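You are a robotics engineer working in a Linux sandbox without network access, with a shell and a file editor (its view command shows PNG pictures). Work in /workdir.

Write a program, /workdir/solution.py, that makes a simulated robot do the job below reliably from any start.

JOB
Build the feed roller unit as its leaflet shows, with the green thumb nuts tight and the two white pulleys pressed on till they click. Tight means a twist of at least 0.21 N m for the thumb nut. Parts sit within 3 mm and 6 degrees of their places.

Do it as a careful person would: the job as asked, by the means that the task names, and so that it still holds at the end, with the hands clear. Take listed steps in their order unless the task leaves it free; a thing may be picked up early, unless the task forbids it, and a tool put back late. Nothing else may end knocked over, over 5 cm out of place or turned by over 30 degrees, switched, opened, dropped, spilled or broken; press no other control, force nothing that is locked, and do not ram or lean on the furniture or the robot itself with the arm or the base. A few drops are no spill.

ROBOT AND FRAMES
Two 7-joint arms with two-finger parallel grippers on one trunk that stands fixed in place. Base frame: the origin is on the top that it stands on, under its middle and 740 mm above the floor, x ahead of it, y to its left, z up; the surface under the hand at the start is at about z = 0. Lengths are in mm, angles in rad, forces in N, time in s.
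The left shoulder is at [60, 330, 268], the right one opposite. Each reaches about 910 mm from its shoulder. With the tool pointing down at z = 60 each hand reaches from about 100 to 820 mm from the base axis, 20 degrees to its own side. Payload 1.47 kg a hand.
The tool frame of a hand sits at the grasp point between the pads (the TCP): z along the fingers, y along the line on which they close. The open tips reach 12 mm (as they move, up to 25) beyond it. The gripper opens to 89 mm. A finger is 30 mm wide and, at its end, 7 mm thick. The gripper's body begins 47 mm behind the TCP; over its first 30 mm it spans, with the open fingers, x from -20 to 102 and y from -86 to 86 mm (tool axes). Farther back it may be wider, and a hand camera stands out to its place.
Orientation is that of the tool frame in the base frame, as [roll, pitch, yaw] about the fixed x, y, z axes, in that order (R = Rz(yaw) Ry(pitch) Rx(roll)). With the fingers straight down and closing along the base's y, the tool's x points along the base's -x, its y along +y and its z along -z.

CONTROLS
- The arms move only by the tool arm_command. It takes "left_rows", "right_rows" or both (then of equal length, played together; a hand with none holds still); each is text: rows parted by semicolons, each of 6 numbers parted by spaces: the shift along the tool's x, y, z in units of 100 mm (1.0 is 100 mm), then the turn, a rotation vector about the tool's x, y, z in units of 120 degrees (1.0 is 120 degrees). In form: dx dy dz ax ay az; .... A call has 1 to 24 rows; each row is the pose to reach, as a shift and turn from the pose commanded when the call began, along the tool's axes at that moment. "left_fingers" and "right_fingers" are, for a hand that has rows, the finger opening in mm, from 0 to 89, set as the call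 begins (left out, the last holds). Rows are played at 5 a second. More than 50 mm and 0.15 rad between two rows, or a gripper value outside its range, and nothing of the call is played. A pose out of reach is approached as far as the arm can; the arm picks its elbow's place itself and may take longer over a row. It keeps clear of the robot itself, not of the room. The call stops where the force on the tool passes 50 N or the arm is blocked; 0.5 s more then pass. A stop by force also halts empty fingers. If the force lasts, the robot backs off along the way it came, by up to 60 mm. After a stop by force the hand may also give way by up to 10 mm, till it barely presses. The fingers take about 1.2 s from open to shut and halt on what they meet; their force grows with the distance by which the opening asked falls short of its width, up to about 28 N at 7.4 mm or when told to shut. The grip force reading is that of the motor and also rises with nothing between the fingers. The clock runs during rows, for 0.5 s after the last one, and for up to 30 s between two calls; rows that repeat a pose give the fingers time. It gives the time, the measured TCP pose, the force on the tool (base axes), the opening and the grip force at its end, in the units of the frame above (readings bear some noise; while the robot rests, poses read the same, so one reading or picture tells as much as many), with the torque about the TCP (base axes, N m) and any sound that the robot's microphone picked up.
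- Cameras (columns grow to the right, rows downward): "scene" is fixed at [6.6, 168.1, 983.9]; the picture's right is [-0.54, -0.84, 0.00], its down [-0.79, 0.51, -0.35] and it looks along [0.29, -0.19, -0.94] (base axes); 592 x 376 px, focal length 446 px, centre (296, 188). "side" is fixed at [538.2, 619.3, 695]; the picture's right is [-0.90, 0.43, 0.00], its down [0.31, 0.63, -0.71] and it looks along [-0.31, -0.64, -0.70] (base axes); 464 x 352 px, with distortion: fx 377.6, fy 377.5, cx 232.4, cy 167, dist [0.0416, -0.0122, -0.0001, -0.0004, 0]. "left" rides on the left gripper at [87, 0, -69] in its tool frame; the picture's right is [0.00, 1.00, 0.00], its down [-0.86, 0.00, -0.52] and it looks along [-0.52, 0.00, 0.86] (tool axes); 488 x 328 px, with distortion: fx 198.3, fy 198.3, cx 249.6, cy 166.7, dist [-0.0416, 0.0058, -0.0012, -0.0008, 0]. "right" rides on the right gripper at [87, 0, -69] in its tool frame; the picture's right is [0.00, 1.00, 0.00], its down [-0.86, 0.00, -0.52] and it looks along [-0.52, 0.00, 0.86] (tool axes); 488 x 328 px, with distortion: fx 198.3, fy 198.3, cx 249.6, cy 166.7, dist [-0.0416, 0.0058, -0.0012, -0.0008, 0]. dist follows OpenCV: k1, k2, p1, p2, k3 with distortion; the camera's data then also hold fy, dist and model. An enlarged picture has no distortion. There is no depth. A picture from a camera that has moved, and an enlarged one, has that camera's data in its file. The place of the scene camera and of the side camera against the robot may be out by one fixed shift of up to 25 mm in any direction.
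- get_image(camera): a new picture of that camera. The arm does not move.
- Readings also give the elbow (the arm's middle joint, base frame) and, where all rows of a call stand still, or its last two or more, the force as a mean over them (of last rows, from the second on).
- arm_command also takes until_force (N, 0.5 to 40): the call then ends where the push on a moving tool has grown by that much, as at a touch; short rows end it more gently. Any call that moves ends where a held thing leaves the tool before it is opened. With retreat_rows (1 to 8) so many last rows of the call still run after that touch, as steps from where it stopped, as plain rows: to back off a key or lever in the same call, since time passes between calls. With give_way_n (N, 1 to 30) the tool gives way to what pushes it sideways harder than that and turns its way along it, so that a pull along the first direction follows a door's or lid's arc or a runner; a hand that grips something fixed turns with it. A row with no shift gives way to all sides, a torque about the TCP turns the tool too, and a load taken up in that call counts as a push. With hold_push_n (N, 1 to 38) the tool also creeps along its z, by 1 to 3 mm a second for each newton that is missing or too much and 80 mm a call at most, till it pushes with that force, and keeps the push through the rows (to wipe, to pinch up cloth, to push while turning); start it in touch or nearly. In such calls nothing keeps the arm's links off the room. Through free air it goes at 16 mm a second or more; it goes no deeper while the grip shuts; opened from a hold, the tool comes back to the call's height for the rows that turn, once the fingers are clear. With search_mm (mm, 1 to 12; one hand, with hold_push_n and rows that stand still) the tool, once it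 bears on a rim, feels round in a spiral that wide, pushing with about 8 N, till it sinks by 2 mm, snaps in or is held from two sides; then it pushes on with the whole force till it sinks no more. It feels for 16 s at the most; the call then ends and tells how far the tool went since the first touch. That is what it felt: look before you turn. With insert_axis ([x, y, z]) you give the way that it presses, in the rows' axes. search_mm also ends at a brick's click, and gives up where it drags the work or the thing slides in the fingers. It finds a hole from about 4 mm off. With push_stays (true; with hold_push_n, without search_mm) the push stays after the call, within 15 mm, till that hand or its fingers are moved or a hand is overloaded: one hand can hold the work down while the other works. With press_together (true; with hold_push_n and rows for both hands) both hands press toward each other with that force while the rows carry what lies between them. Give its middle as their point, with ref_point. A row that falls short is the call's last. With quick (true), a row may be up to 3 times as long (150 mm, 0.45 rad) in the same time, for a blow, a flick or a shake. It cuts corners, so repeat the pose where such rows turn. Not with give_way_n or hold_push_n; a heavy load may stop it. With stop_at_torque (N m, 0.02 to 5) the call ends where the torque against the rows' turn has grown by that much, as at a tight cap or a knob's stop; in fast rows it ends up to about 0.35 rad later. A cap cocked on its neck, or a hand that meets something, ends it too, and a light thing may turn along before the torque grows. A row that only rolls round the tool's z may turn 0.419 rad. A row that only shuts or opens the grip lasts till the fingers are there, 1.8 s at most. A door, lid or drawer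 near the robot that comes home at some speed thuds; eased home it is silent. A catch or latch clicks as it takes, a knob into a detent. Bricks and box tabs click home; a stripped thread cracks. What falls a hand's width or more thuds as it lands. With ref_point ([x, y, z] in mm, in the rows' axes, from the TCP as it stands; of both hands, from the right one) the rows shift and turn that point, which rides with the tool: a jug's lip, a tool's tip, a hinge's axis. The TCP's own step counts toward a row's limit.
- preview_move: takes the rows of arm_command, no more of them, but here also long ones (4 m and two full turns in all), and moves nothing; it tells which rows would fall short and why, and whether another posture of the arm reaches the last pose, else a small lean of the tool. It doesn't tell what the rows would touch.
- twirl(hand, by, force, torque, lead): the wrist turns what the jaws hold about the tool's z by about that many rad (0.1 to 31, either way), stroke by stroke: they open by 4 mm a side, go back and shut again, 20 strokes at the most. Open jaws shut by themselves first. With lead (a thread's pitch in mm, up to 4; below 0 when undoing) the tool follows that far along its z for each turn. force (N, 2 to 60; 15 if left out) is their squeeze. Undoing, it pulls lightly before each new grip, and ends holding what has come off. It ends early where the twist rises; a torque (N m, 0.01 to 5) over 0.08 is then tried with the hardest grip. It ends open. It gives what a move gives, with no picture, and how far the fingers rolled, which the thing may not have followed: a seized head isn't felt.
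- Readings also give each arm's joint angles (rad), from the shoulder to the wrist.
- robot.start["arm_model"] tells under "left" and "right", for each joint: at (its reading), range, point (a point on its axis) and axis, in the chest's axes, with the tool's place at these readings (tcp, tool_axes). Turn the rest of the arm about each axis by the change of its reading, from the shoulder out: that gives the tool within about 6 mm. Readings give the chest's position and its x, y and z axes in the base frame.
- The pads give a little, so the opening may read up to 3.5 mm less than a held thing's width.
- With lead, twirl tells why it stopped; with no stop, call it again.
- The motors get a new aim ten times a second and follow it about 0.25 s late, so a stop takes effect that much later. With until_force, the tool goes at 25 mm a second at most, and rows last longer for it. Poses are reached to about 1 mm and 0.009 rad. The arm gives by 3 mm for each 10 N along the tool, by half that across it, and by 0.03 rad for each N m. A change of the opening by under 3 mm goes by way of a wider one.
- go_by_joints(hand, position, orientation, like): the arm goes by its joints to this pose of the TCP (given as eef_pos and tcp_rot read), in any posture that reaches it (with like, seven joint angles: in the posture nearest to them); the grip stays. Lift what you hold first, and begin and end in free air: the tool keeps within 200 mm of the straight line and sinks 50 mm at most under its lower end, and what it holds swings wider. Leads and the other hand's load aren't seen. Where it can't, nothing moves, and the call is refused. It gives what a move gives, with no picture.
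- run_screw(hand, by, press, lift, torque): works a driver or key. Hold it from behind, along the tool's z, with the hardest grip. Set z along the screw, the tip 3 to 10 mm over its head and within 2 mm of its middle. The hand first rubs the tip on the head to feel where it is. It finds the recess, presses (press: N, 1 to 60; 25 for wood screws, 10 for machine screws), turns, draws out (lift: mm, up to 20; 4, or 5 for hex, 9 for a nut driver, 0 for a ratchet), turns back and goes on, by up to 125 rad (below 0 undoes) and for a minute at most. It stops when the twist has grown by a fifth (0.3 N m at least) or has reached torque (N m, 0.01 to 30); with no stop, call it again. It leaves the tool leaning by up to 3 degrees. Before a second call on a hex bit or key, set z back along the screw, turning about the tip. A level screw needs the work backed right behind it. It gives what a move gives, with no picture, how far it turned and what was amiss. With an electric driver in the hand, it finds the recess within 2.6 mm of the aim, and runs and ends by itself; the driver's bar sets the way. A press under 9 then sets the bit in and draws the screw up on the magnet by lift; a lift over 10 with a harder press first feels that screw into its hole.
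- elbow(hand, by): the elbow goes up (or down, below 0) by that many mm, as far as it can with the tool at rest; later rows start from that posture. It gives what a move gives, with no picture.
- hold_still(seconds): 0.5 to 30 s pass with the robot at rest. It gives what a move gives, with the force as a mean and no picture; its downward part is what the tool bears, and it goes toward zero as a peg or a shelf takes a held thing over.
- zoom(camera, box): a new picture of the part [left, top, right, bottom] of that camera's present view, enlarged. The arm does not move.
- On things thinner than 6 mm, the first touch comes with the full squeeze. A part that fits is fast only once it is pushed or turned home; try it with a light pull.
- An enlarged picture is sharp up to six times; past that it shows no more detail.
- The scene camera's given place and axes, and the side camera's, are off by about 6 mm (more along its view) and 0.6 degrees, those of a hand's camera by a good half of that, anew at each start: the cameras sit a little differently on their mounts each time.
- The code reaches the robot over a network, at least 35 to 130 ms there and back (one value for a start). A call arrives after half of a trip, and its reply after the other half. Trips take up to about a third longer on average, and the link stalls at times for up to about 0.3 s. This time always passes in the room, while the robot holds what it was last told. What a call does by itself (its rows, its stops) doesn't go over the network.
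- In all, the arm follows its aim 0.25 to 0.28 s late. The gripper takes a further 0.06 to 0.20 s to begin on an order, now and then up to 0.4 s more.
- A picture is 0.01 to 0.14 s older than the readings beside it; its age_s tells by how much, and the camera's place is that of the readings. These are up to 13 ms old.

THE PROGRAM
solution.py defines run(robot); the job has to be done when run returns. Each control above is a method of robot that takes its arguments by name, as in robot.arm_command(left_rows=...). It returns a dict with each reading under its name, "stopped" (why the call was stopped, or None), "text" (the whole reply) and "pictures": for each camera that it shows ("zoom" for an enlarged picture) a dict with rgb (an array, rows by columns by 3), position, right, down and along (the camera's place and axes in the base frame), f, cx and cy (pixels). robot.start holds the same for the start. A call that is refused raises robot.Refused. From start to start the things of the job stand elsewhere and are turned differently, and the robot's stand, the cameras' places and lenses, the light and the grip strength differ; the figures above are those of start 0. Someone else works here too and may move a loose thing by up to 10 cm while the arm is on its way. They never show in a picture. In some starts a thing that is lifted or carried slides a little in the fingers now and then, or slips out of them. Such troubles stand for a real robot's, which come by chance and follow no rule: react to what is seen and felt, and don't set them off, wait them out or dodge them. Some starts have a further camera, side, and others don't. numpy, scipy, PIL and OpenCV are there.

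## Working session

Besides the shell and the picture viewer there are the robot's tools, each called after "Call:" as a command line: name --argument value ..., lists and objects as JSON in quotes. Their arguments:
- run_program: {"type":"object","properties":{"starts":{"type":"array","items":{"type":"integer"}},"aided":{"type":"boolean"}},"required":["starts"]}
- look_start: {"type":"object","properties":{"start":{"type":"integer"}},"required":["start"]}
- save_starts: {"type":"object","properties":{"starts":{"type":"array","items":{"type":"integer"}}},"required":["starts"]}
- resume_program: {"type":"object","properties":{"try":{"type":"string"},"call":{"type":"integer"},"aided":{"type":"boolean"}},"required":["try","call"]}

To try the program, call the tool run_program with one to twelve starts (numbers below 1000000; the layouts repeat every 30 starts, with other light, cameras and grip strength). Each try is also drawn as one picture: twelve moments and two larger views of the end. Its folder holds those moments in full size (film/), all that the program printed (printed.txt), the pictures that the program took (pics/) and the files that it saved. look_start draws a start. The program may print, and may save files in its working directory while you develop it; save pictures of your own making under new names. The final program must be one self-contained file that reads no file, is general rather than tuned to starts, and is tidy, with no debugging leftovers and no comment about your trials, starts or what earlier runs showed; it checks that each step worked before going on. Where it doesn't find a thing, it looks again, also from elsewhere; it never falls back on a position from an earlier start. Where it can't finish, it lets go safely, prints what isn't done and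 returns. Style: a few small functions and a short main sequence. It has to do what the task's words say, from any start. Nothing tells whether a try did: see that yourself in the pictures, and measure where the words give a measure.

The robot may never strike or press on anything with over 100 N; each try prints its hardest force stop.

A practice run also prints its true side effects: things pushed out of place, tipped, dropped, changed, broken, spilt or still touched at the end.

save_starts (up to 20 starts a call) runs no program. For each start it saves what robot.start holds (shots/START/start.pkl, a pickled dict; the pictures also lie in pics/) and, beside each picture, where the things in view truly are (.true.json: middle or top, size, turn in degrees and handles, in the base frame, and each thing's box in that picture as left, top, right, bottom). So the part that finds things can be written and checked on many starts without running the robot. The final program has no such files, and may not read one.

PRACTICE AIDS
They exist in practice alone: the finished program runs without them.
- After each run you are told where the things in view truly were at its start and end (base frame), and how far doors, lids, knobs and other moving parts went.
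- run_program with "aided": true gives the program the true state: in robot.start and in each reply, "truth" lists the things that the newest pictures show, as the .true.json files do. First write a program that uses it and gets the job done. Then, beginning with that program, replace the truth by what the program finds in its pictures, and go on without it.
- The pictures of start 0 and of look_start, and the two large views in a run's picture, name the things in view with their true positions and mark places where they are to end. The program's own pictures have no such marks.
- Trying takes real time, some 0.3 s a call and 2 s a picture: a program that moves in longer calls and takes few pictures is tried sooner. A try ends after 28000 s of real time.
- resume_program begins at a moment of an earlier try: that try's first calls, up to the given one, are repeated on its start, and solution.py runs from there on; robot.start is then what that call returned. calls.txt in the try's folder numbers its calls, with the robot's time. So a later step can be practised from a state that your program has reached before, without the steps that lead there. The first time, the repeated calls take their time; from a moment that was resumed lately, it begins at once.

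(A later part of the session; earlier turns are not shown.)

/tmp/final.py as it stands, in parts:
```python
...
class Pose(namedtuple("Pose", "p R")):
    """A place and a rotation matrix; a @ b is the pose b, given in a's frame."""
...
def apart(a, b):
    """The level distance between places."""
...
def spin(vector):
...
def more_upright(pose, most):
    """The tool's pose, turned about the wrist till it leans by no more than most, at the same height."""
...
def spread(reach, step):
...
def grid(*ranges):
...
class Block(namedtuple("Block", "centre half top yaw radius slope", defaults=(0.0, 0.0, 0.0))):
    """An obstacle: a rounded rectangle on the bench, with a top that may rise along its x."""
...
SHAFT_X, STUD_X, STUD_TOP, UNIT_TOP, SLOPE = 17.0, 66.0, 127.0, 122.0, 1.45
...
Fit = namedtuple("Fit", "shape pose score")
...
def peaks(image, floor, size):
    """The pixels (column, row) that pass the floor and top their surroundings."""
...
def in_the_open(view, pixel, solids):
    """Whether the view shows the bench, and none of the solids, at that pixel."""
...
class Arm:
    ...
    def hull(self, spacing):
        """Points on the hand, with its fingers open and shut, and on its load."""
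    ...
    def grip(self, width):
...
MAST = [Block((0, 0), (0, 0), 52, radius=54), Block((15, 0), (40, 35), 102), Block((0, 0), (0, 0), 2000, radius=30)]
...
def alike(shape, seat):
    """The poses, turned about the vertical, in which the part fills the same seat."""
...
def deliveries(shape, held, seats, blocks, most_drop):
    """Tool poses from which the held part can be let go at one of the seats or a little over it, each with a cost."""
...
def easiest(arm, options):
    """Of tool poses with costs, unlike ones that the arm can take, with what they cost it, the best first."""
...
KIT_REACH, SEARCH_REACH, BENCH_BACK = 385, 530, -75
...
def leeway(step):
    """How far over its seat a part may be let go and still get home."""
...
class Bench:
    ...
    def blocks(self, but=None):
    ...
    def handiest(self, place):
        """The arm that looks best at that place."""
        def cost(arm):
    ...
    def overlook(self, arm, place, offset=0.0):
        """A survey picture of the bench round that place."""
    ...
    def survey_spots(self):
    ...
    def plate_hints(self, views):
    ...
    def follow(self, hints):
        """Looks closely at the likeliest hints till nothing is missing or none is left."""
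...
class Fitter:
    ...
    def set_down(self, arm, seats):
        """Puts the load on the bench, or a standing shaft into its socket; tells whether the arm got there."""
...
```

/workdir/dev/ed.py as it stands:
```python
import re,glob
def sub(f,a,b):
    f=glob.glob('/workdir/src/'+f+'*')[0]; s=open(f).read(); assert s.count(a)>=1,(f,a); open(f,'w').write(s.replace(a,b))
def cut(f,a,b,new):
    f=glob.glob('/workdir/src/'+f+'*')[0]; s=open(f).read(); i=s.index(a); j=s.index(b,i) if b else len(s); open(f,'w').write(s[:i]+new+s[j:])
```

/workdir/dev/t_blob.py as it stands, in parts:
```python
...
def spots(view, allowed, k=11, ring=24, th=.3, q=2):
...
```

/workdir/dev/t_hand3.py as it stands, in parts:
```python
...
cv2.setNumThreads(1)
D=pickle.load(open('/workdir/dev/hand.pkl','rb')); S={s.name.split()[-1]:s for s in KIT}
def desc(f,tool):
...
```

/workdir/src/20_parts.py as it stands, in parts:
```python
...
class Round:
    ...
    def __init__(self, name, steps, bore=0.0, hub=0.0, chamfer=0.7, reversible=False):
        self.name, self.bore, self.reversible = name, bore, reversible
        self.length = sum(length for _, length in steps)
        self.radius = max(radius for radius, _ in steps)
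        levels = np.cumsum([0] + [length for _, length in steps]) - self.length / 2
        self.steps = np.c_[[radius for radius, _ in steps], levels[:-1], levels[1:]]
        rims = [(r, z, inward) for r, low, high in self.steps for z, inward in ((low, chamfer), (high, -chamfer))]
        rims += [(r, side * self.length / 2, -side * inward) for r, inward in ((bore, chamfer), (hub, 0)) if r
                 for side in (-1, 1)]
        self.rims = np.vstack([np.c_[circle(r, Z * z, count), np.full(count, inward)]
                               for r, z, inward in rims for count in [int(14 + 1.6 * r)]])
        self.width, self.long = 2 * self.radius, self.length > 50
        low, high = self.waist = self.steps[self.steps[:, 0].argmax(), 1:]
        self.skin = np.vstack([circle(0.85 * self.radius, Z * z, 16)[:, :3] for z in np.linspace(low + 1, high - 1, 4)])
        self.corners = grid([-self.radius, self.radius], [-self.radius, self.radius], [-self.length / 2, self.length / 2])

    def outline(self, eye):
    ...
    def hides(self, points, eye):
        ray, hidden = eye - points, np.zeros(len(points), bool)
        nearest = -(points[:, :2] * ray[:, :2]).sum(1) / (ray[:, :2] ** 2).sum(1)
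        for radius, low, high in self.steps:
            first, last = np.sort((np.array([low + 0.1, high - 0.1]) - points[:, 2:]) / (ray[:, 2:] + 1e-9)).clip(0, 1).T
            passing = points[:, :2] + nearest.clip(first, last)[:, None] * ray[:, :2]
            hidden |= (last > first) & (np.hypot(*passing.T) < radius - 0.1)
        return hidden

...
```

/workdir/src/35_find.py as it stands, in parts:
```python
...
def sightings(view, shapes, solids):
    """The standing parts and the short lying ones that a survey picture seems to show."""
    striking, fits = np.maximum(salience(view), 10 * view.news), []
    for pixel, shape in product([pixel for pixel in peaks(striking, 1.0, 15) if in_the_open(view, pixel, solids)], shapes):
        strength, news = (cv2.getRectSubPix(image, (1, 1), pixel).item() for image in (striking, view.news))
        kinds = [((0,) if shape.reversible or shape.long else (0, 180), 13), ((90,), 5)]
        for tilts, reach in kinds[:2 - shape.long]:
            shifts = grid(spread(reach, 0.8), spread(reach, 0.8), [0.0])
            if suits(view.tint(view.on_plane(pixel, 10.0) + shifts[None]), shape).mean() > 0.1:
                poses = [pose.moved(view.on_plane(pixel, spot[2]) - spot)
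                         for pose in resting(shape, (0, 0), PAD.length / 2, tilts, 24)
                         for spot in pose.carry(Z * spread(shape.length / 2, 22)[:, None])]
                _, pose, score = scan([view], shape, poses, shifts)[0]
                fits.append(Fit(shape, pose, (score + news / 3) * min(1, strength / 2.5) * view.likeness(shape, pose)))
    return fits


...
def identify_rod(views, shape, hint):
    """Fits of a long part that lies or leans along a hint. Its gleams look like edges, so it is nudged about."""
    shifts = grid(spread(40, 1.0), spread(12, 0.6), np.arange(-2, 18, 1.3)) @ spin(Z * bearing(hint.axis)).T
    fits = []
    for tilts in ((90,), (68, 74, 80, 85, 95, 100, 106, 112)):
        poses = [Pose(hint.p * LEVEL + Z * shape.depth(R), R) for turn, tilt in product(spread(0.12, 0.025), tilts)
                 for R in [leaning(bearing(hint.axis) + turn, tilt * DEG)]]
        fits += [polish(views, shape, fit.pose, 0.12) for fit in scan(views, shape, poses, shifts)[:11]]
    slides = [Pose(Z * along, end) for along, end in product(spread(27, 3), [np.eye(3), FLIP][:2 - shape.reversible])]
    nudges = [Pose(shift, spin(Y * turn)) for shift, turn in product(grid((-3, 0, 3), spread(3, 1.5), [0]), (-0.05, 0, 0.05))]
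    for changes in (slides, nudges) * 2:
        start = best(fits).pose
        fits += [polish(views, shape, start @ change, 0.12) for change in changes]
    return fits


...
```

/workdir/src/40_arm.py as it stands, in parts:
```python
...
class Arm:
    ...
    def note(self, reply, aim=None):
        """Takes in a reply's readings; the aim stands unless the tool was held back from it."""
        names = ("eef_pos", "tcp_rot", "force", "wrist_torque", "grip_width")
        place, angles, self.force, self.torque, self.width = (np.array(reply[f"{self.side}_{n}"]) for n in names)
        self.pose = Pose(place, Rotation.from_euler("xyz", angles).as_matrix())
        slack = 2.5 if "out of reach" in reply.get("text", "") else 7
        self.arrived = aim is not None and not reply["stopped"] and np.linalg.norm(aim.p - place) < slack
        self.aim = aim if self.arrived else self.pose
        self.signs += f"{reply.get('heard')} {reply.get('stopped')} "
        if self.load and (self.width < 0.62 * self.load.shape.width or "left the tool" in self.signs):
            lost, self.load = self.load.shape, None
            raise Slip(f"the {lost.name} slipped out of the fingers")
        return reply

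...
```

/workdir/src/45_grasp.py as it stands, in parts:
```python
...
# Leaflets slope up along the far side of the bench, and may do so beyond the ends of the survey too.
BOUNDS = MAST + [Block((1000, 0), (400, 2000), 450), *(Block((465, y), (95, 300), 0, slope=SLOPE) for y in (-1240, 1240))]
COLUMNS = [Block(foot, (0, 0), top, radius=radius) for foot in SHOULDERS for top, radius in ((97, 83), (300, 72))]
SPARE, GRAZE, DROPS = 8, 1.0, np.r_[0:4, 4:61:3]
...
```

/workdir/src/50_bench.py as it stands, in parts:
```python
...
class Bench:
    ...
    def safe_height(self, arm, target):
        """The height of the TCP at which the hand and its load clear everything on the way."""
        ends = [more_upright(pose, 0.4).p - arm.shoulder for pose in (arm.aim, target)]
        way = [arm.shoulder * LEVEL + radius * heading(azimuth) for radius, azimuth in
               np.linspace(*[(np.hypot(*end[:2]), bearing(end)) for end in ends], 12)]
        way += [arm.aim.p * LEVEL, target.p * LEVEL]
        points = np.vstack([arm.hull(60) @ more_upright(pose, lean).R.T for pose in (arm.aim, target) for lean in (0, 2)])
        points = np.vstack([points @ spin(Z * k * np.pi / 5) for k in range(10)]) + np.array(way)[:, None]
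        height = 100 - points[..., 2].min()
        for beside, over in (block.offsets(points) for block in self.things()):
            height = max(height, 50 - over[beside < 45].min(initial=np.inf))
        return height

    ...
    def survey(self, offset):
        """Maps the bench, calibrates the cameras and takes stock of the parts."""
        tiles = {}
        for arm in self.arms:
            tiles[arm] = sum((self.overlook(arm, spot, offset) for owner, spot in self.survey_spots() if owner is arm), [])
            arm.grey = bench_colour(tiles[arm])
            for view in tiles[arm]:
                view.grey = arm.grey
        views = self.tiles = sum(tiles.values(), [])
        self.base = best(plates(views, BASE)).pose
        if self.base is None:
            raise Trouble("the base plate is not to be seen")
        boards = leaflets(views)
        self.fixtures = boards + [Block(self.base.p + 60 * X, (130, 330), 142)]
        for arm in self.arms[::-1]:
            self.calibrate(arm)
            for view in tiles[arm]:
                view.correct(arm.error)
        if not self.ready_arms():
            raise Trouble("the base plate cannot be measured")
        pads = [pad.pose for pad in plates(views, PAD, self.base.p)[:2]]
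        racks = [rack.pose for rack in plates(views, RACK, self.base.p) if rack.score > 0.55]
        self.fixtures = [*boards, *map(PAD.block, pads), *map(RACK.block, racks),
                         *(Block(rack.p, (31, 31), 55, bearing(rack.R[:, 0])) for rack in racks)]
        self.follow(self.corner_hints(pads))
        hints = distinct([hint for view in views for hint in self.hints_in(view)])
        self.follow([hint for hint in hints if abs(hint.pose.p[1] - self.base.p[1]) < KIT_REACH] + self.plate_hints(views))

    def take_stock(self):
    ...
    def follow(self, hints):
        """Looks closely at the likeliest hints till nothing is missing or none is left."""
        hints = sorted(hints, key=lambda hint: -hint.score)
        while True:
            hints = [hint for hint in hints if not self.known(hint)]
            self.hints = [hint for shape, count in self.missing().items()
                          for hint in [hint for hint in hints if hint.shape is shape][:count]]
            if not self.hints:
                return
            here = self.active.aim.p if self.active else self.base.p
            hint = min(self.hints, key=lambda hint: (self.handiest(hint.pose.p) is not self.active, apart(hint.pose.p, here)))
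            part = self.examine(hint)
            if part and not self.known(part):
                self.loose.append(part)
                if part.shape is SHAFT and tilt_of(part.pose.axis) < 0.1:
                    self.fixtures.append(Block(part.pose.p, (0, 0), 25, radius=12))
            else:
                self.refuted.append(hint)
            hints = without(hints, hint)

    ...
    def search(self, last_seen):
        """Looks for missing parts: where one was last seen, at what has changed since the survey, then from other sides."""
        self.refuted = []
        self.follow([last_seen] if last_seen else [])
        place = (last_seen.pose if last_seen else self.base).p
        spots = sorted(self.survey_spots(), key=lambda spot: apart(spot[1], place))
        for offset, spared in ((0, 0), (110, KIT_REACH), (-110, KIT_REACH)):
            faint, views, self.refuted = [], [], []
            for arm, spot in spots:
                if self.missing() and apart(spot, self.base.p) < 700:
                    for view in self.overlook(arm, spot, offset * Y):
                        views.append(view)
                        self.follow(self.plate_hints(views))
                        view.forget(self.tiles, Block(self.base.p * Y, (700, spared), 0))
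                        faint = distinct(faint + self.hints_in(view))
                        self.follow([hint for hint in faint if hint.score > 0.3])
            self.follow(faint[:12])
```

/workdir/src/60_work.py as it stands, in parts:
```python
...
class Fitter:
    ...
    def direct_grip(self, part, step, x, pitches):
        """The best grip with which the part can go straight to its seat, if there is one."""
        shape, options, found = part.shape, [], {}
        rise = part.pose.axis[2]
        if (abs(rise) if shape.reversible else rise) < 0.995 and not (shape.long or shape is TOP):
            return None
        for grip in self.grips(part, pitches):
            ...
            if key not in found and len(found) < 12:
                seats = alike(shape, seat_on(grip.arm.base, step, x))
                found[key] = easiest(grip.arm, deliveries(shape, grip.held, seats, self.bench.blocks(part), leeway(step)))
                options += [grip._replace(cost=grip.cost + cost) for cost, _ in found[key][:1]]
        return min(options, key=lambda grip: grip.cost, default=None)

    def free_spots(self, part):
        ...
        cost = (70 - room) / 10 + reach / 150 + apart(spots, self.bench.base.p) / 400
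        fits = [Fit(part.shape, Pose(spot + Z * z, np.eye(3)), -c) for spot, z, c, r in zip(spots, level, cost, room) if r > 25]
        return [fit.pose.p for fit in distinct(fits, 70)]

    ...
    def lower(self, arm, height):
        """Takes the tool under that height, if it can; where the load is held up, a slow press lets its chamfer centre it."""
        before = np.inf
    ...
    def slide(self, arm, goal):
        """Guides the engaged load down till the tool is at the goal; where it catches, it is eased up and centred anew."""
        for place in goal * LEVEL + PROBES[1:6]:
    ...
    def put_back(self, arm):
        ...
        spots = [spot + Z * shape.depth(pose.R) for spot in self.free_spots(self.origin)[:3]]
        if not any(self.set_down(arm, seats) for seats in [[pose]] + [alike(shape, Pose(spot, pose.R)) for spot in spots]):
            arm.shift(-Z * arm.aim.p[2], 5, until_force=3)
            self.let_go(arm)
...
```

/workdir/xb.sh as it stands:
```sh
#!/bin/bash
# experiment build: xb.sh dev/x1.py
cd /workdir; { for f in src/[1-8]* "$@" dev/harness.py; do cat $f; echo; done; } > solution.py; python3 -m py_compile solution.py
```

```bash
cd /workdir; cp -r src /tmp/src_pre_tidy; python3 - <<'E'
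import sys; sys.path.insert(0,'/workdir/dev')
from ed import *
sub('20','self.name, self.bore, self.reversible = name, bore, reversible','self.name, self.reversible = name, reversible')
sub('20','''        self.corners = grid([-self.radius, self.radius], [-self.radius, self.radius], [-self.length / 2, self.length / 2])
''','''        self.corners = grid([-1, 1], [-1, 1], [-1, 1]) * (self.radius, self.radius, self.length / 2)
''')
sub('20','''            first, last = np.sort((np.array([low + 0.1, high - 0.1]) - points[:, 2:]) / (ray[:, 2:] + 1e-9)).clip(0, 1).T
''','''            ends = np.array([low + 0.1, high - 0.1]) - points[:, 2:]
            first, last = np.sort(ends / (ray[:, 2:] + 1e-9)).clip(0, 1).T
''')
sub('35','''    for pixel, shape in product([pixel for pixel in peaks(striking, 1.0, 15) if in_the_open(view, pixel, solids)], shapes):
''','''    pixels = [pixel for pixel in peaks(striking, 1.0, 15) if in_the_open(view, pixel, solids)]
    for pixel, shape in product(pixels, shapes):
''')
sub('35','''    nudges = [Pose(shift, spin(Y * turn)) for shift, turn in product(grid((-3, 0, 3), spread(3, 1.5), [0]), (-0.05, 0, 0.05))]
''','''    nudges = [Pose(shift, spin(Y * turn))
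              for shift, turn in product(grid((-3, 0, 3), spread(3, 1.5), [0]), (-0.05, 0, 0.05))]
''')
sub('40','''        names = ("eef_pos", "tcp_rot", "force", "wrist_torque", "grip_width")
        place, angles, self.force, self.torque, self.width = (np.array(reply[f"{self.side}_{n}"]) for n in names)
''','''        names = ("eef_pos", "tcp_rot", "grip_width")
        place, angles, self.width = (np.array(reply[f"{self.side}_{name}"]) for name in names)
''')
sub('45','''BOUNDS = MAST + [Block((1000, 0), (400, 2000), 450), *(Block((465, y), (95, 300), 0, slope=SLOPE) for y in (-1240, 1240))]
''','''BOUNDS = [*MAST, Block((1000, 0), (400, 2000), 450),
          *(Block((465, y), (95, 300), 0, slope=SLOPE) for y in (-1240, 1240))]
''')
sub('50','''        points = np.vstack([arm.hull(60) @ more_upright(pose, lean).R.T for pose in (arm.aim, target) for lean in (0, 2)])
''','''        points = np.vstack([arm.hull(60) @ more_upright(pose, lean).R.T
                            for pose in (arm.aim, target) for lean in (0, 2)])
''')
sub('50','''            tiles[arm] = sum((self.overlook(arm, spot, offset) for owner, spot in self.survey_spots() if owner is arm), [])
''','''            tiles[arm] = [view for owner, spot in self.survey_spots() if owner is arm
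                          for view in self.overlook(arm, spot, offset)]
''')
sub('50','''        self.follow([hint for hint in hints if abs(hint.pose.p[1] - self.base.p[1]) < KIT_REACH] + self.plate_hints(views))
''','''        hints = [hint for hint in hints if abs(hint.pose.p[1] - self.base.p[1]) < KIT_REACH]
        self.follow(hints + self.plate_hints(views))
''')
sub('50','''            hint = min(self.hints, key=lambda hint: (self.handiest(hint.pose.p) is not self.active, apart(hint.pose.p, here)))
''','''            hint = min(self.hints,
                       key=lambda hint: (self.handiest(hint.pose.p) is not self.active, apart(hint.pose.p, here)))
''')
sub('50','''"""Looks for missing parts: where one was last seen, at what has changed since the survey, then from other sides."""''',
'''"""Looks for missing parts: where one was last seen, where the bench has changed, then from other sides."""''')
sub('60','''                found[key] = easiest(grip.arm, deliveries(shape, grip.held, seats, self.bench.blocks(part), leeway(step)))
''','''                ways = deliveries(shape, grip.held, seats, self.bench.blocks(part), leeway(step))
                found[key] = easiest(grip.arm, ways)
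''')
sub('60','''        fits = [Fit(part.shape, Pose(spot + Z * z, np.eye(3)), -c) for spot, z, c, r in zip(spots, level, cost, room) if r > 25]
''','''        fits = [Fit(part.shape, Pose(spots[k] + Z * level[k], np.eye(3)), -cost[k]) for k in np.flatnonzero(room > 25)]
''')
sub('60','''"""Takes the tool under that height, if it can; where the load is held up, a slow press lets its chamfer centre it."""''',
'''"""Takes the tool under that height, if it can; a load that is held up is pressed slowly, to centre it."""''')
sub('60','''"""Guides the engaged load down till the tool is at the goal; where it catches, it is eased up and centred anew."""''',
'''"""Guides the engaged load down till the tool is at the goal; where it catches, it is eased up and centred."""''')
sub('60','''        if not any(self.set_down(arm, seats) for seats in [[pose]] + [alike(shape, Pose(spot, pose.R)) for spot in spots]):
''','''        choices = [[pose]] + [alike(shape, Pose(spot, pose.R)) for spot in spots]
        if not any(self.set_down(arm, seats) for seats in choices):
''')
E
awk 'length>120{print FILENAME":"FNR": "length}' src/*; grep -n "\.force\|\.torque\|\.bore" src/* dev/harness.py; ./xb.sh; cp -r src /workdir/dev/src_031
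```

```text
(no output)
```

Call:
run_program --starts '[86,76,75,70,62,67,84,85,72,74,60,61]'

```text
start 86: the program ran to its end; ended at 2372 s after 1023 calls; force stops 0; side effects: none; picture: runs/031_start86/film.png
truly, at the start (base frame, mm): bronze bush middle [500.0, 210.0, 9.0], turned 160.0 degrees; roller shaft middle [332.0, 102.0, 75.0], turned 90.0 degrees; feed roller middle [116.0, -26.0, 11.0], turned -39.0 degrees; feed roller middle [-13.0, 151.0, 11.0], turned 16.0 degrees; short sleeve middle [307.0, 278.0, 15.0], turned -142.0 degrees; long pillar middle [332.0, 214.0, 52.0], turned 90.0 degrees; bronze bush middle [195.0, 306.0, 9.0], turned 104.0 degrees; bronze bush middle [392.0, -97.0, 9.0], turned -106.0 degrees; roller shaft middle [332.0, -182.0, 75.0], turned 90.0 degrees; feed roller middle [277.0, -261.0, 19.0], turned 137.0 degrees; feed roller middle [183.0, -322.0, 16.0], turned 54.0 degrees; short sleeve middle [4.0, -232.0, 15.0], turned 26.0 degrees; long pillar middle [332.0, -294.0, 52.0], turned 90.0 degrees; bronze bush middle [458.0, -351.0, 9.0], turned 35.0 degrees; top plate middle [332.0, -40.0, 5.0], turned -90.0 degrees; thumb nut middle [287.0, 39.0, 8.0], turned -25.0 degrees
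truly, at the end (base frame, mm): bronze bush middle [212.0, -57.0, 16.0], turned -2.0 degrees; roller shaft middle [212.0, -57.0, 73.0], turned 73.0 degrees; feed roller middle [211.0, -57.0, 36.0], turned -75.0 degrees; feed roller middle [211.0, -23.0, 88.0], turned -99.0 degrees; short sleeve middle [211.0, -23.0, 62.0], turned 141.0 degrees; long pillar middle [212.0, -106.0, 60.0], turned 81.0 degrees; bronze bush middle [195.0, 306.0, 9.0], turned 104.0 degrees; bronze bush middle [277.0, -81.0, 10.0], turned -41.0 degrees; roller shaft middle [212.0, -23.0, 73.0], turned -24.0 degrees; feed roller middle [212.0, -23.0, 36.0], turned 46.0 degrees; feed roller middle [212.0, -57.0, 88.0], turned -13.0 degrees; short sleeve middle [212.0, -57.0, 62.0], turned -164.0 degrees; long pillar middle [211.0, 26.0, 60.0], turned 109.0 degrees; bronze bush middle [211.0, -23.0, 16.0], turned 29.0 degrees; top plate middle [291.0, -67.0, 18.0], turned -95.0 degrees; thumb nut middle [290.0, 44.0, 8.0], turned -38.0 degrees
the bronze bush slipped out of the fingers
the bronze bush is not on the unit
the top plate slipped out of the fingers
the top plate is not on the unit
Given up: no top plate is to be found. Not fitted: top plate, thumb nut, thumb nut, bronze bush, bronze bush, 
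done 12 calls 1023 clock 2372.3 real 2931 cpu 773

start 76: the program ran to its end; ended at 1702 s after 776 calls; force stops 0; side effects: none; picture: runs/031_start76/film.png
truly, at the start (base frame, mm): bronze bush middle [422.0, 367.0, 9.0], turned 116.0 degrees; roller shaft middle [392.0, 544.0, 75.0], turned 90.0 degrees; feed roller middle [290.0, 763.0, 11.0], turned -116.0 degrees; feed roller middle [127.0, 487.0, 11.0], turned 176.0 degrees; short sleeve middle [269.0, 651.0, 23.0], turned 7.0 degrees; long pillar middle [392.0, 656.0, 52.0], turned 90.0 degrees; bronze bush middle [155.0, 639.0, 9.0], turned 35.0 degrees; bronze bush middle [284.0, 168.0, 17.0], turned 164.0 degrees; roller shaft middle [382.0, 268.0, 75.0], turned 90.0 degrees; feed roller middle [60.0, 431.0, 11.0], turned -69.0 degrees; feed roller middle [30.0, 217.0, 11.0], turned 57.0 degrees; short sleeve middle [459.0, 531.0, 15.0], turned 15.0 degrees; long pillar middle [382.0, 156.0, 52.0], turned 90.0 degrees; bronze bush middle [449.0, 224.0, 9.0], turned -122.0 degrees; top plate middle [382.0, 410.0, 5.0], turned -90.0 degrees; thumb nut middle [108.0, 697.0, 8.0], turned 49.0 degrees
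truly, at the end (base frame, mm): bronze bush middle [261.0, 427.0, 114.0], turned -144.0 degrees; roller shaft middle [261.0, 427.0, 73.0], turned 72.0 degrees; feed roller middle [261.0, 427.0, 36.0], turned -66.0 degrees; feed roller middle [261.0, 427.0, 88.0], turned -150.0 degrees; short sleeve middle [261.0, 427.0, 62.0], turned -16.0 degrees; long pillar middle [262.0, 476.0, 60.0], turned 36.0 degrees; bronze bush middle [261.0, 393.0, 16.0], turned -52.0 degrees; bronze bush middle [261.0, 427.0, 16.0], turned -166.0 degrees; roller shaft middle [261.0, 393.0, 73.0], turned -170.0 degrees; feed roller middle [261.0, 393.0, 88.0], turned -79.0 degrees; feed roller middle [261.0, 393.0, 36.0], turned 98.0 degrees; short sleeve middle [261.0, 393.0, 62.0], turned -163.0 degrees; long pillar middle [260.0, 344.0, 60.0], turned -166.0 degrees; bronze bush middle [261.0, 393.0, 114.0], turned -174.0 degrees; top plate middle [261.0, 410.0, 109.0], turned -90.0 degrees; thumb nut middle [261.0, 476.0, 122.0], turned -148.0 degrees
done 19 calls 776 clock 1701.8 real 2291 cpu 266

start 75: the program ran to its end; ended at 1656 s after 747 calls; force stops 0; side effects: none; picture: runs/031_start75/film.png
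truly, at the start (base frame, mm): bronze bush middle [338.0, 81.0, 9.0], turned -146.0 degrees; roller shaft middle [382.0, 152.0, 75.0], turned 90.0 degrees; feed roller middle [501.0, 241.0, 11.0], turned -62.0 degrees; feed roller middle [157.0, 87.0, 11.0], turned 55.0 degrees; short sleeve middle [163.0, 240.0, 9.0], turned 95.0 degrees; long pillar middle [382.0, 264.0, 52.0], turned 90.0 degrees; bronze bush middle [325.0, 267.0, 17.0], turned -39.0 degrees; bronze bush middle [362.0, -83.0, 9.0], turned -86.0 degrees; roller shaft middle [382.0, -132.0, 75.0], turned 90.0 degrees; feed roller middle [159.0, -83.0, 11.0], turned 179.0 degrees; feed roller middle [148.0, -165.0, 11.0], turned -146.0 degrees; short sleeve middle [335.0, -24.0, 15.0], turned 115.0 degrees; long pillar middle [382.0, -244.0, 52.0], turned 90.0 degrees; bronze bush middle [103.0, -223.0, 9.0], turned 156.0 degrees; top plate middle [409.0, 23.0, 5.0], turned -107.0 degrees; thumb nut middle [265.0, 357.0, 8.0], turned -128.0 degrees
truly, at the end (base frame, mm): bronze bush middle [261.0, -7.0, 16.0], turned 124.0 degrees; roller shaft middle [261.0, -7.0, 73.0], turned -13.0 degrees; feed roller middle [261.0, 28.0, 88.0], turned 112.0 degrees; feed roller middle [262.0, -7.0, 36.0], turned 142.0 degrees; short sleeve middle [262.0, -7.0, 62.0], turned 13.0 degrees; long pillar middle [261.0, 76.0, 60.0], turned -48.0 degrees; bronze bush middle [261.0, 28.0, 16.0], turned -178.0 degrees; bronze bush middle [261.0, 28.0, 114.0], turned -74.0 degrees; roller shaft middle [261.0, 28.0, 73.0], turned -48.0 degrees; feed roller middle [261.0, 28.0, 36.0], turned 126.0 degrees; feed roller middle [261.0, -7.0, 88.0], turned 88.0 degrees; short sleeve middle [261.0, 28.0, 62.0], turned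 1.0 degrees; long pillar middle [261.0, -56.0, 60.0], turned -23.0 degrees; bronze bush middle [262.0, -6.0, 114.0], turned -166.0 degrees; top plate middle [261.0, 11.0, 109.0], turned 90.0 degrees; thumb nut middle [262.0, -56.0, 122.0], turned 53.0 degrees
done 19 calls 747 clock 1656.0 real 2296 cpu 279

start 70: the program ran to its end; ended at 1881 s after 866 calls; force stops 0; side effects: none; picture: runs/031_start70/film.png
truly, at the start (base frame, mm): bronze bush middle [452.0, 167.0, 9.0], turned -1.0 degrees; roller shaft middle [381.0, 252.0, 75.0], turned 90.0 degrees; feed roller middle [532.0, 359.0, 11.0], turned 114.0 degrees; feed roller middle [40.0, 215.0, 11.0], turned -8.0 degrees; short sleeve middle [204.0, 324.0, 23.0], turned -17.0 degrees; long pillar middle [381.0, 364.0, 52.0], turned 90.0 degrees; bronze bush middle [443.0, 283.0, 9.0], turned 3.0 degrees; bronze bush middle [331.0, 13.0, 9.0], turned 145.0 degrees; roller shaft middle [382.0, -32.0, 75.0], turned 90.0 degrees; feed roller middle [188.0, -144.0, 19.0], turned -88.0 degrees; feed roller middle [189.0, 23.0, 11.0], turned -95.0 degrees; short sleeve middle [302.0, -133.0, 23.0], turned 54.0 degrees; long pillar middle [382.0, -144.0, 52.0], turned 90.0 degrees; bronze bush middle [114.0, -61.0, 9.0], turned -21.0 degrees; top plate middle [364.0, 127.0, 5.0], turned -85.0 degrees; thumb nut middle [143.0, 420.0, 8.0], turned -47.0 degrees
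truly, at the end (base frame, mm): bronze bush middle [262.0, 127.0, 114.0], turned -92.0 degrees; roller shaft middle [262.0, 127.0, 73.0], turned 12.0 degrees; feed roller middle [262.0, 127.0, 88.0], turned 75.0 degrees; feed roller middle [262.0, 93.0, 88.0], turned -26.0 degrees; short sleeve middle [262.0, 93.0, 62.0], turned -15.0 degrees; long pillar middle [262.0, 44.0, 60.0], turned -73.0 degrees; bronze bush middle [262.0, 93.0, 16.0], turned -168.0 degrees; bronze bush middle [262.0, 93.0, 114.0], turned -104.0 degrees; roller shaft middle [262.0, 93.0, 73.0], turned -49.0 degrees; feed roller middle [262.0, 127.0, 36.0], turned 66.0 degrees; feed roller middle [262.0, 93.0, 36.0], turned -35.0 degrees; short sleeve middle [262.0, 127.0, 62.0], turned -25.0 degrees; long pillar middle [262.0, 176.0, 60.0], turned 120.0 degrees; bronze bush middle [262.0, 127.0, 16.0], turned -153.0 degrees; top plate middle [262.0, 110.0, 109.0], turned -90.0 degrees; thumb nut middle [262.0, 44.0, 122.0], turned 39.0 degrees
the short sleeve slipped out of the fingers
the thumb nut slipped out of the fingers
done 19 calls 866 clock 1880.8 real 2461 cpu 336

start 62: the program ran to its end; ended at 1809 s after 779 calls; force stops 0; side effects: none; picture: runs/031_start62/film.png
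truly, at the start (base frame, mm): bronze bush middle [106.0, 6.0, 9.0], turned 62.0 degrees; roller shaft middle [382.0, -48.0, 75.0], turned 90.0 degrees; feed roller middle [402.0, -153.0, 11.0], turned -179.0 degrees; feed roller middle [342.0, -102.0, 11.0], turned -171.0 degrees; short sleeve middle [74.0, -92.0, 15.0], turned 143.0 degrees; long pillar middle [382.0, 64.0, 52.0], turned 90.0 degrees; bronze bush middle [248.0, 162.0, 9.0], turned 4.0 degrees; bronze bush middle [103.0, -154.0, 9.0], turned 131.0 degrees; roller shaft middle [382.0, -332.0, 75.0], turned 90.0 degrees; feed roller middle [424.0, -418.0, 11.0], turned -109.0 degrees; feed roller middle [423.0, -270.0, 11.0], turned -107.0 degrees; short sleeve middle [152.0, -526.0, 15.0], turned -137.0 degrees; long pillar middle [382.0, -444.0, 52.0], turned 90.0 degrees; bronze bush middle [86.0, -221.0, 9.0], turned 134.0 degrees; top plate middle [358.0, -210.0, 5.0], turned -92.0 degrees; thumb nut middle [352.0, 15.0, 16.0], turned 124.0 degrees
truly, at the end (base frame, mm): bronze bush middle [262.0, -207.0, 16.0], turned 67.0 degrees; roller shaft middle [262.0, -173.0, 73.0], turned -22.0 degrees; feed roller middle [262.0, -174.0, 36.0], turned 178.0 degrees; feed roller middle [262.0, -207.0, 36.0], turned 119.0 degrees; short sleeve middle [262.0, -173.0, 62.0], turned -103.0 degrees; long pillar middle [262.0, -256.0, 60.0], turned 0.0 degrees; bronze bush middle [261.0, -173.0, 16.0], turned -75.0 degrees; bronze bush middle [262.0, -173.0, 114.0], turned -176.0 degrees; roller shaft middle [262.0, -207.0, 73.0], turned -168.0 degrees; feed roller middle [262.0, -207.0, 88.0], turned -67.0 degrees; feed roller middle [262.0, -173.0, 88.0], turned -113.0 degrees; short sleeve middle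 [262.0, -207.0, 62.0], turned 84.0 degrees; long pillar middle [262.0, -124.0, 60.0], turned 168.0 degrees; bronze bush middle [262.0, -207.0, 114.0], turned -150.0 degrees; top plate middle [262.0, -190.0, 109.0], turned -90.0 degrees; thumb nut middle [262.0, -124.0, 122.0], turned 84.0 degrees
the bronze bush is not in the fingers
done 19 calls 779 clock 1808.8 real 2295 cpu 262

start 67: the program ran to its end; ended at 2481 s after 1072 calls; force stops 0; side effects: none; picture: runs/031_start67/film.png
truly, at the start (base frame, mm): bronze bush middle [237.0, 37.0, 9.0], turned 82.0 degrees; roller shaft middle [382.0, -148.0, 75.0], turned 90.0 degrees; feed roller middle [96.0, -147.0, 11.0], turned -45.0 degrees; feed roller middle [335.0, -242.0, 11.0], turned -49.0 degrees; short sleeve middle [445.0, -100.0, 15.0], turned 56.0 degrees; long pillar middle [382.0, -36.0, 52.0], turned 90.0 degrees; bronze bush middle [118.0, 54.0, 9.0], turned -178.0 degrees; bronze bush middle [423.0, -361.0, 9.0], turned -1.0 degrees; roller shaft middle [315.0, -427.0, 75.0], turned 92.0 degrees; feed roller middle [113.0, -432.0, 19.0], turned -75.0 degrees; feed roller middle [271.0, -545.0, 19.0], turned -26.0 degrees; short sleeve middle [334.0, -485.0, 23.0], turned -76.0 degrees; long pillar middle [319.0, -539.0, 52.0], turned 92.0 degrees; bronze bush middle [250.0, -495.0, 17.0], turned -179.0 degrees; top plate middle [382.0, -290.0, 5.0], turned -90.0 degrees; thumb nut middle [175.0, -218.0, 8.0], turned -130.0 degrees
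truly, at the end (base frame, mm): bronze bush middle [261.0, -307.0, 16.0], turned 76.0 degrees; roller shaft middle [262.0, -307.0, 73.0], turned -59.0 degrees; feed roller middle [261.0, -273.0, 88.0], turned -13.0 degrees; feed roller middle [261.0, -307.0, 36.0], turned -141.0 degrees; short sleeve middle [262.0, -307.0, 62.0], turned -117.0 degrees; long pillar middle [261.0, -224.0, 60.0], turned 73.0 degrees; bronze bush middle [262.0, -273.0, 114.0], turned 155.0 degrees; bronze bush middle [262.0, -307.0, 114.0], turned 96.0 degrees; roller shaft middle [261.0, -273.0, 73.0], turned -175.0 degrees; feed roller middle [262.0, -307.0, 88.0], turned 95.0 degrees; feed roller middle [261.0, -273.0, 36.0], turned -135.0 degrees; short sleeve middle [261.0, -273.0, 62.0], turned -45.0 degrees; long pillar middle [262.0, -356.0, 60.0], turned -177.0 degrees; bronze bush middle [261.0, -273.0, 16.0], turned -24.0 degrees; top plate middle [261.0, -290.0, 109.0], turned 90.0 degrees; thumb nut middle [262.0, -356.0, 122.0], turned -154.0 degrees
the bronze bush slipped out of the fingers
the bronze bush is not on the unit
the right arm cannot get the bronze bush into its place
there is no way to take the bronze bush
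done 19 calls 1072 clock 2481.4 real 3019 cpu 418

start 84: the program ran to its end; ended at 1812 s after 815 calls; force stops 0; side effects: none; picture: runs/031_start84/film.png
truly, at the start (base frame, mm): bronze bush middle [360.0, 233.0, 17.0], turned -58.0 degrees; roller shaft middle [346.0, 155.0, 75.0], turned 96.0 degrees; feed roller middle [383.0, 76.0, 11.0], turned -141.0 degrees; feed roller middle [82.0, 44.0, 11.0], turned -157.0 degrees; short sleeve middle [56.0, 155.0, 15.0], turned -102.0 degrees; long pillar middle [335.0, 266.0, 52.0], turned 96.0 degrees; bronze bush middle [287.0, 33.0, 9.0], turned -150.0 degrees; bronze bush middle [95.0, -63.0, 9.0], turned 62.0 degrees; roller shaft middle [332.0, -182.0, 75.0], turned 90.0 degrees; feed roller middle [181.0, -215.0, 19.0], turned -55.0 degrees; feed roller middle [251.0, -321.0, 17.0], turned 10.0 degrees; short sleeve middle [26.0, -201.0, 15.0], turned 23.0 degrees; long pillar middle [332.0, -294.0, 52.0], turned 90.0 degrees; bronze bush middle [426.0, -318.0, 9.0], turned 159.0 degrees; top plate middle [356.0, -44.0, 5.0], turned -98.0 degrees; thumb nut middle [70.0, 205.0, 8.0], turned -25.0 degrees
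truly, at the end (base frame, mm): bronze bush middle [212.0, -23.0, 16.0], turned -135.0 degrees; roller shaft middle [212.0, -23.0, 73.0], turned 28.0 degrees; feed roller middle [212.0, -23.0, 36.0], turned -157.0 degrees; feed roller middle [212.0, -57.0, 36.0], turned 168.0 degrees; short sleeve middle [212.0, -23.0, 62.0], turned 120.0 degrees; long pillar middle [212.0, 26.0, 60.0], turned -78.0 degrees; bronze bush middle [212.0, -57.0, 114.0], turned -105.0 degrees; roller shaft middle [212.0, -57.0, 73.0], turned 0.0 degrees; feed roller middle [212.0, -23.0, 88.0], turned 167.0 degrees; feed roller middle [212.0, -57.0, 88.0], turned -35.0 degrees; short sleeve middle [212.0, -57.0, 62.0], turned -173.0 degrees; long pillar middle [212.0, -106.0, 60.0], turned -167.0 degrees; bronze bush middle [212.0, -23.0, 114.0], turned -43.0 degrees; top plate middle [212.0, -40.0, 109.0], turned -90.0 degrees; thumb nut middle [212.0, -106.0, 122.0], turned -83.0 degrees; toothed pulley middle [212.0, -23.0, 131.0], turned 22.0 degrees
the feed roller is not in the fingers
done 19 calls 815 clock 1811.7 real 2527 cpu 352

start 85: the program ran to its end; ended at 1881 s after 858 calls; force stops 0; side effects: none; picture: runs/031_start85/film.png
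truly, at the start (base frame, mm): bronze bush middle [99.0, 238.0, 9.0], turned 83.0 degrees; roller shaft middle [367.0, 307.0, 75.0], turned 93.0 degrees; feed roller middle [237.0, 440.0, 17.0], turned -66.0 degrees; feed roller middle [182.0, 221.0, 11.0], turned 72.0 degrees; short sleeve middle [333.0, 97.0, 15.0], turned 174.0 degrees; long pillar middle [362.0, 419.0, 52.0], turned 93.0 degrees; bronze bush middle [175.0, 131.0, 9.0], turned 153.0 degrees; bronze bush middle [316.0, -91.0, 17.0], turned -111.0 degrees; roller shaft middle [382.0, -32.0, 75.0], turned 90.0 degrees; feed roller middle [133.0, 38.0, 11.0], turned 148.0 degrees; feed roller middle [145.0, -187.0, 11.0], turned -40.0 degrees; short sleeve middle [383.0, -111.0, 23.0], turned 174.0 degrees; long pillar middle [382.0, -144.0, 52.0], turned 90.0 degrees; bronze bush middle [71.0, -75.0, 9.0], turned -155.0 degrees; top plate middle [412.0, 112.0, 5.0], turned -111.0 degrees; thumb nut middle [335.0, 148.0, 8.0], turned -8.0 degrees
truly, at the end (base frame, mm): bronze bush middle [262.0, 94.0, 114.0], turned -31.0 degrees; roller shaft middle [261.0, 128.0, 73.0], turned -82.0 degrees; feed roller middle [261.0, 94.0, 88.0], turned -103.0 degrees; feed roller middle [261.0, 128.0, 88.0], turned 58.0 degrees; short sleeve middle [261.0, 94.0, 62.0], turned 44.0 degrees; long pillar middle [262.0, 44.0, 60.0], turned -70.0 degrees; bronze bush middle [262.0, 128.0, 114.0], turned 89.0 degrees; bronze bush middle [261.0, 128.0, 16.0], turned 137.0 degrees; roller shaft middle [261.0, 94.0, 73.0], turned 93.0 degrees; feed roller middle [261.0, 128.0, 36.0], turned -8.0 degrees; feed roller middle [261.0, 94.0, 36.0], turned 164.0 degrees; short sleeve middle [261.0, 128.0, 62.0],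 turned -11.0 degrees; long pillar middle [262.0, 176.0, 60.0], turned 107.0 degrees; bronze bush middle [261.0, 94.0, 16.0], turned 164.0 degrees; top plate middle [261.0, 111.0, 109.0], turned 90.0 degrees; thumb nut middle [262.0, 44.0, 122.0], turned -157.0 degrees
the feed roller slipped out of the fingers
done 19 calls 858 clock 1880.6 real 2526 cpu 315

start 72: the program ran to its end; ended at 1846 s after 852 calls; force stops 0; side effects: none; picture: runs/031_start72/film.png
truly, at the start (base frame, mm): bronze bush middle [409.0, 258.0, 9.0], turned -168.0 degrees; roller shaft middle [369.0, 88.0, 75.0], turned 88.0 degrees; feed roller middle [132.0, 130.0, 11.0], turned 76.0 degrees; feed roller middle [202.0, 340.0, 11.0], turned 135.0 degrees; short sleeve middle [81.0, 50.0, 15.0], turned 76.0 degrees; long pillar middle [374.0, 200.0, 52.0], turned 88.0 degrees; bronze bush middle [439.0, -7.0, 9.0], turned -140.0 degrees; bronze bush middle [93.0, -142.0, 9.0], turned 39.0 degrees; roller shaft middle [382.0, -182.0, 75.0], turned 90.0 degrees; feed roller middle [186.0, -192.0, 19.0], turned -12.0 degrees; feed roller middle [430.0, -78.0, 11.0], turned -101.0 degrees; short sleeve middle [342.0, -338.0, 15.0], turned -159.0 degrees; long pillar middle [382.0, -294.0, 52.0], turned 90.0 degrees; bronze bush middle [85.0, -68.0, 9.0], turned -148.0 degrees; top plate middle [352.0, -40.0, 5.0], turned -93.0 degrees; thumb nut middle [342.0, -39.0, 18.0], turned -74.0 degrees
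truly, at the end (base frame, mm): bronze bush middle [261.0, -57.0, 16.0], turned 54.0 degrees; roller shaft middle [262.0, -57.0, 73.0], turned 36.0 degrees; feed roller middle [261.0, -57.0, 36.0], turned 162.0 degrees; feed roller middle [262.0, -57.0, 88.0], turned 67.0 degrees; short sleeve middle [262.0, -57.0, 62.0], turned 132.0 degrees; long pillar middle [262.0, 26.0, 60.0], turned 34.0 degrees; bronze bush middle [262.0, -23.0, 16.0], turned -26.0 degrees; bronze bush middle [262.0, -23.0, 114.0], turned 104.0 degrees; roller shaft middle [262.0, -23.0, 73.0], turned -9.0 degrees; feed roller middle [262.0, -23.0, 88.0], turned -126.0 degrees; feed roller middle [262.0, -23.0, 36.0], turned 92.0 degrees; short sleeve middle [262.0, -23.0, 62.0], turned -114.0 degrees; long pillar middle [262.0, -106.0, 60.0], turned -168.0 degrees; bronze bush middle [262.0, -57.0, 114.0], turned -74.0 degrees; top plate middle [262.0, -40.0, 109.0], turned -90.0 degrees; thumb nut middle [262.0, 26.0, 122.0], turned -75.0 degrees
the top plate slipped out of the fingers
the top plate is not on the unit
the bronze bush is not where it was
done 19 calls 852 clock 1845.6 real 2380 cpu 296

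start 74: the program ran to its end; ended at 1813 s after 808 calls; force stops 0; side effects: none; picture: runs/031_start74/film.png
truly, at the start (base frame, mm): bronze bush middle [2.0, 171.0, 9.0], turned 81.0 degrees; roller shaft middle [360.0, 45.0, 75.0], turned 89.0 degrees; feed roller middle [462.0, 174.0, 11.0], turned -118.0 degrees; feed roller middle [302.0, 200.0, 11.0], turned 56.0 degrees; short sleeve middle [83.0, 132.0, 15.0], turned 172.0 degrees; long pillar middle [363.0, 157.0, 52.0], turned 89.0 degrees; bronze bush middle [160.0, -31.0, 9.0], turned 138.0 degrees; bronze bush middle [430.0, -61.0, 9.0], turned -99.0 degrees; roller shaft middle [382.0, -232.0, 75.0], turned 90.0 degrees; feed roller middle [463.0, -350.0, 11.0], turned 107.0 degrees; feed roller middle [240.0, -249.0, 19.0], turned 14.0 degrees; short sleeve middle [107.0, 46.0, 15.0], turned -151.0 degrees; long pillar middle [382.0, -344.0, 52.0], turned 90.0 degrees; bronze bush middle [263.0, -387.0, 9.0], turned 50.0 degrees; top plate middle [371.0, -89.0, 5.0], turned -90.0 degrees; thumb nut middle [441.0, -194.0, 8.0], turned -1.0 degrees
truly, at the end (base frame, mm): roller shaft middle [261.0, -107.0, 73.0], turned 23.0 degrees; feed roller middle [261.0, -107.0, 36.0], turned -164.0 degrees; feed roller middle [262.0, -73.0, 88.0], turned 40.0 degrees; short sleeve middle [262.0, -73.0, 62.0], turned 105.0 degrees; long pillar middle [262.0, -24.0, 60.0], turned -13.0 degrees; bronze bush middle [262.0, -73.0, 16.0], turned 58.0 degrees; bronze bush middle [262.0, -107.0, 114.0], turned -73.0 degrees; roller shaft middle [262.0, -73.0, 73.0], turned 180.0 degrees; feed roller middle [262.0, -73.0, 36.0], turned -152.0 degrees; feed roller middle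 [261.0, -107.0, 88.0], turned -100.0 degrees; short sleeve middle [261.0, -107.0, 62.0], turned 145.0 degrees; long pillar middle [261.0, -156.0, 60.0], turned -120.0 degrees; bronze bush middle [262.0, -73.0, 114.0], turned 46.0 degrees; top plate middle [261.0, -90.0, 109.0], turned -90.0 degrees; thumb nut middle [261.0, -24.0, 122.0], turned 39.0 degrees; toothed pulley middle [262.0, -73.0, 131.0], turned 45.0 degrees
the bronze bush slipped out of the fingers
the bronze bush is not on the unit
done 19 calls 808 clock 1813.1 real 2427 cpu 305

start 60: the program ran to its end; ended at 2192 s after 868 calls; force stops 0; side effects: none; picture: runs/031_start60/film.png
truly, at the start (base frame, mm): bronze bush middle [297.0, 302.0, 17.0], turned -136.0 degrees; roller shaft middle [362.0, 215.0, 75.0], turned 97.0 degrees; feed roller middle [90.0, -76.0, 11.0], turned 118.0 degrees; feed roller middle [425.0, 296.0, 11.0], turned -56.0 degrees; short sleeve middle [169.0, 11.0, 15.0], turned -66.0 degrees; long pillar middle [349.0, 326.0, 52.0], turned 97.0 degrees; bronze bush middle [499.0, 297.0, 9.0], turned 177.0 degrees; bronze bush middle [446.0, -189.0, 9.0], turned -150.0 degrees; roller shaft middle [382.0, -132.0, 75.0], turned 90.0 degrees; feed roller middle [119.0, -155.0, 11.0], turned 10.0 degrees; feed roller middle [368.0, -182.0, 19.0], turned -15.0 degrees; short sleeve middle [337.0, -1.0, 15.0], turned -16.0 degrees; long pillar middle [382.0, -244.0, 52.0], turned 90.0 degrees; bronze bush middle [61.0, -157.0, 9.0], turned -7.0 degrees; top plate middle [417.0, 1.0, 5.0], turned -75.0 degrees; thumb nut middle [142.0, 60.0, 8.0], turned -105.0 degrees
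truly, at the end (base frame, mm): bronze bush middle [262.0, 28.0, 16.0], turned -152.0 degrees; roller shaft middle [262.0, -6.0, 73.0], turned 62.0 degrees; feed roller middle [262.0, -6.0, 36.0], turned 74.0 degrees; feed roller middle [262.0, 28.0, 88.0], turned -169.0 degrees; short sleeve middle [262.0, 28.0, 62.0], turned -105.0 degrees; long pillar middle [261.0, 77.0, 60.0], turned 54.0 degrees; bronze bush middle [262.0, -6.0, 16.0], turned -19.0 degrees; bronze bush middle [262.0, 27.0, 114.0], turned -74.0 degrees; roller shaft middle [262.0, 28.0, 73.0], turned 76.0 degrees; feed roller middle [262.0, -6.0, 88.0], turned -129.0 degrees; feed roller middle [262.0, 28.0, 36.0], turned -38.0 degrees; short sleeve middle [262.0, -6.0, 62.0], turned -105.0 degrees; long pillar middle [262.0, -56.0, 60.0], turned -12.0 degrees; bronze bush middle [262.0, -7.0, 114.0], turned 134.0 degrees; top plate middle [262.0, 10.0, 109.0], turned -90.0 degrees; thumb nut middle [261.0, 77.0, 122.0], turned -154.0 degrees
done 19 calls 868 clock 2192.1 real 2965 cpu 559

start 61: the program ran to its end; ended at 2003 s after 896 calls; force stops 0; side effects: none; picture: runs/031_start61/film.png
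truly, at the start (base frame, mm): bronze bush middle [430.0, -38.0, 9.0], turned -167.0 degrees; roller shaft middle [382.0, -48.0, 75.0], turned 90.0 degrees; feed roller middle [60.0, -131.0, 11.0], turned -117.0 degrees; feed roller middle [390.0, 132.0, 11.0], turned -121.0 degrees; short sleeve middle [114.0, 45.0, 15.0], turned -80.0 degrees; long pillar middle [381.0, 64.0, 52.0], turned 90.0 degrees; bronze bush middle [188.0, -139.0, 9.0], turned -41.0 degrees; bronze bush middle [488.0, -449.0, 9.0], turned 38.0 degrees; roller shaft middle [382.0, -332.0, 75.0], turned 90.0 degrees; feed roller middle [345.0, -202.0, 11.0], turned 49.0 degrees; feed roller middle [160.0, -224.0, 11.0], turned 136.0 degrees; short sleeve middle [316.0, -341.0, 23.0], turned -103.0 degrees; long pillar middle [382.0, -444.0, 52.0], turned 90.0 degrees; bronze bush middle [367.0, -290.0, 9.0], turned -126.0 degrees; top plate middle [382.0, -190.0, 5.0], turned -90.0 degrees; thumb nut middle [391.0, -97.0, 10.0], turned -92.0 degrees
truly, at the end (base frame, mm): bronze bush middle [262.0, -173.0, 114.0], turned 98.0 degrees; roller shaft middle [262.0, -207.0, 73.0], turned -177.0 degrees; feed roller middle [262.0, -173.0, 88.0], turned -74.0 degrees; feed roller middle [262.0, -173.0, 36.0], turned -64.0 degrees; short sleeve middle [262.0, -207.0, 62.0], turned -175.0 degrees; long pillar middle [262.0, -124.0, 60.0], turned -20.0 degrees; bronze bush middle [262.0, -173.0, 16.0], turned 91.0 degrees; bronze bush middle [262.0, -207.0, 16.0], turned 61.0 degrees; roller shaft middle [262.0, -173.0, 73.0], turned -27.0 degrees; feed roller middle [262.0, -207.0, 36.0], turned -46.0 degrees; feed roller middle [262.0, -207.0, 88.0], turned -25.0 degrees; short sleeve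 middle [262.0, -173.0, 62.0], turned -102.0 degrees; long pillar middle [262.0, -256.0, 60.0], turned 84.0 degrees; bronze bush middle [262.0, -207.0, 114.0], turned -153.0 degrees; top plate middle [262.0, -190.0, 109.0], turned -90.0 degrees; thumb nut middle [262.0, -124.0, 122.0], turned -77.0 degrees
the feed roller is not in the fingers
the top plate slipped out of the fingers
the top plate is not on the unit
done 19 calls 896 clock 2002.5 real 2501 cpu 309
```

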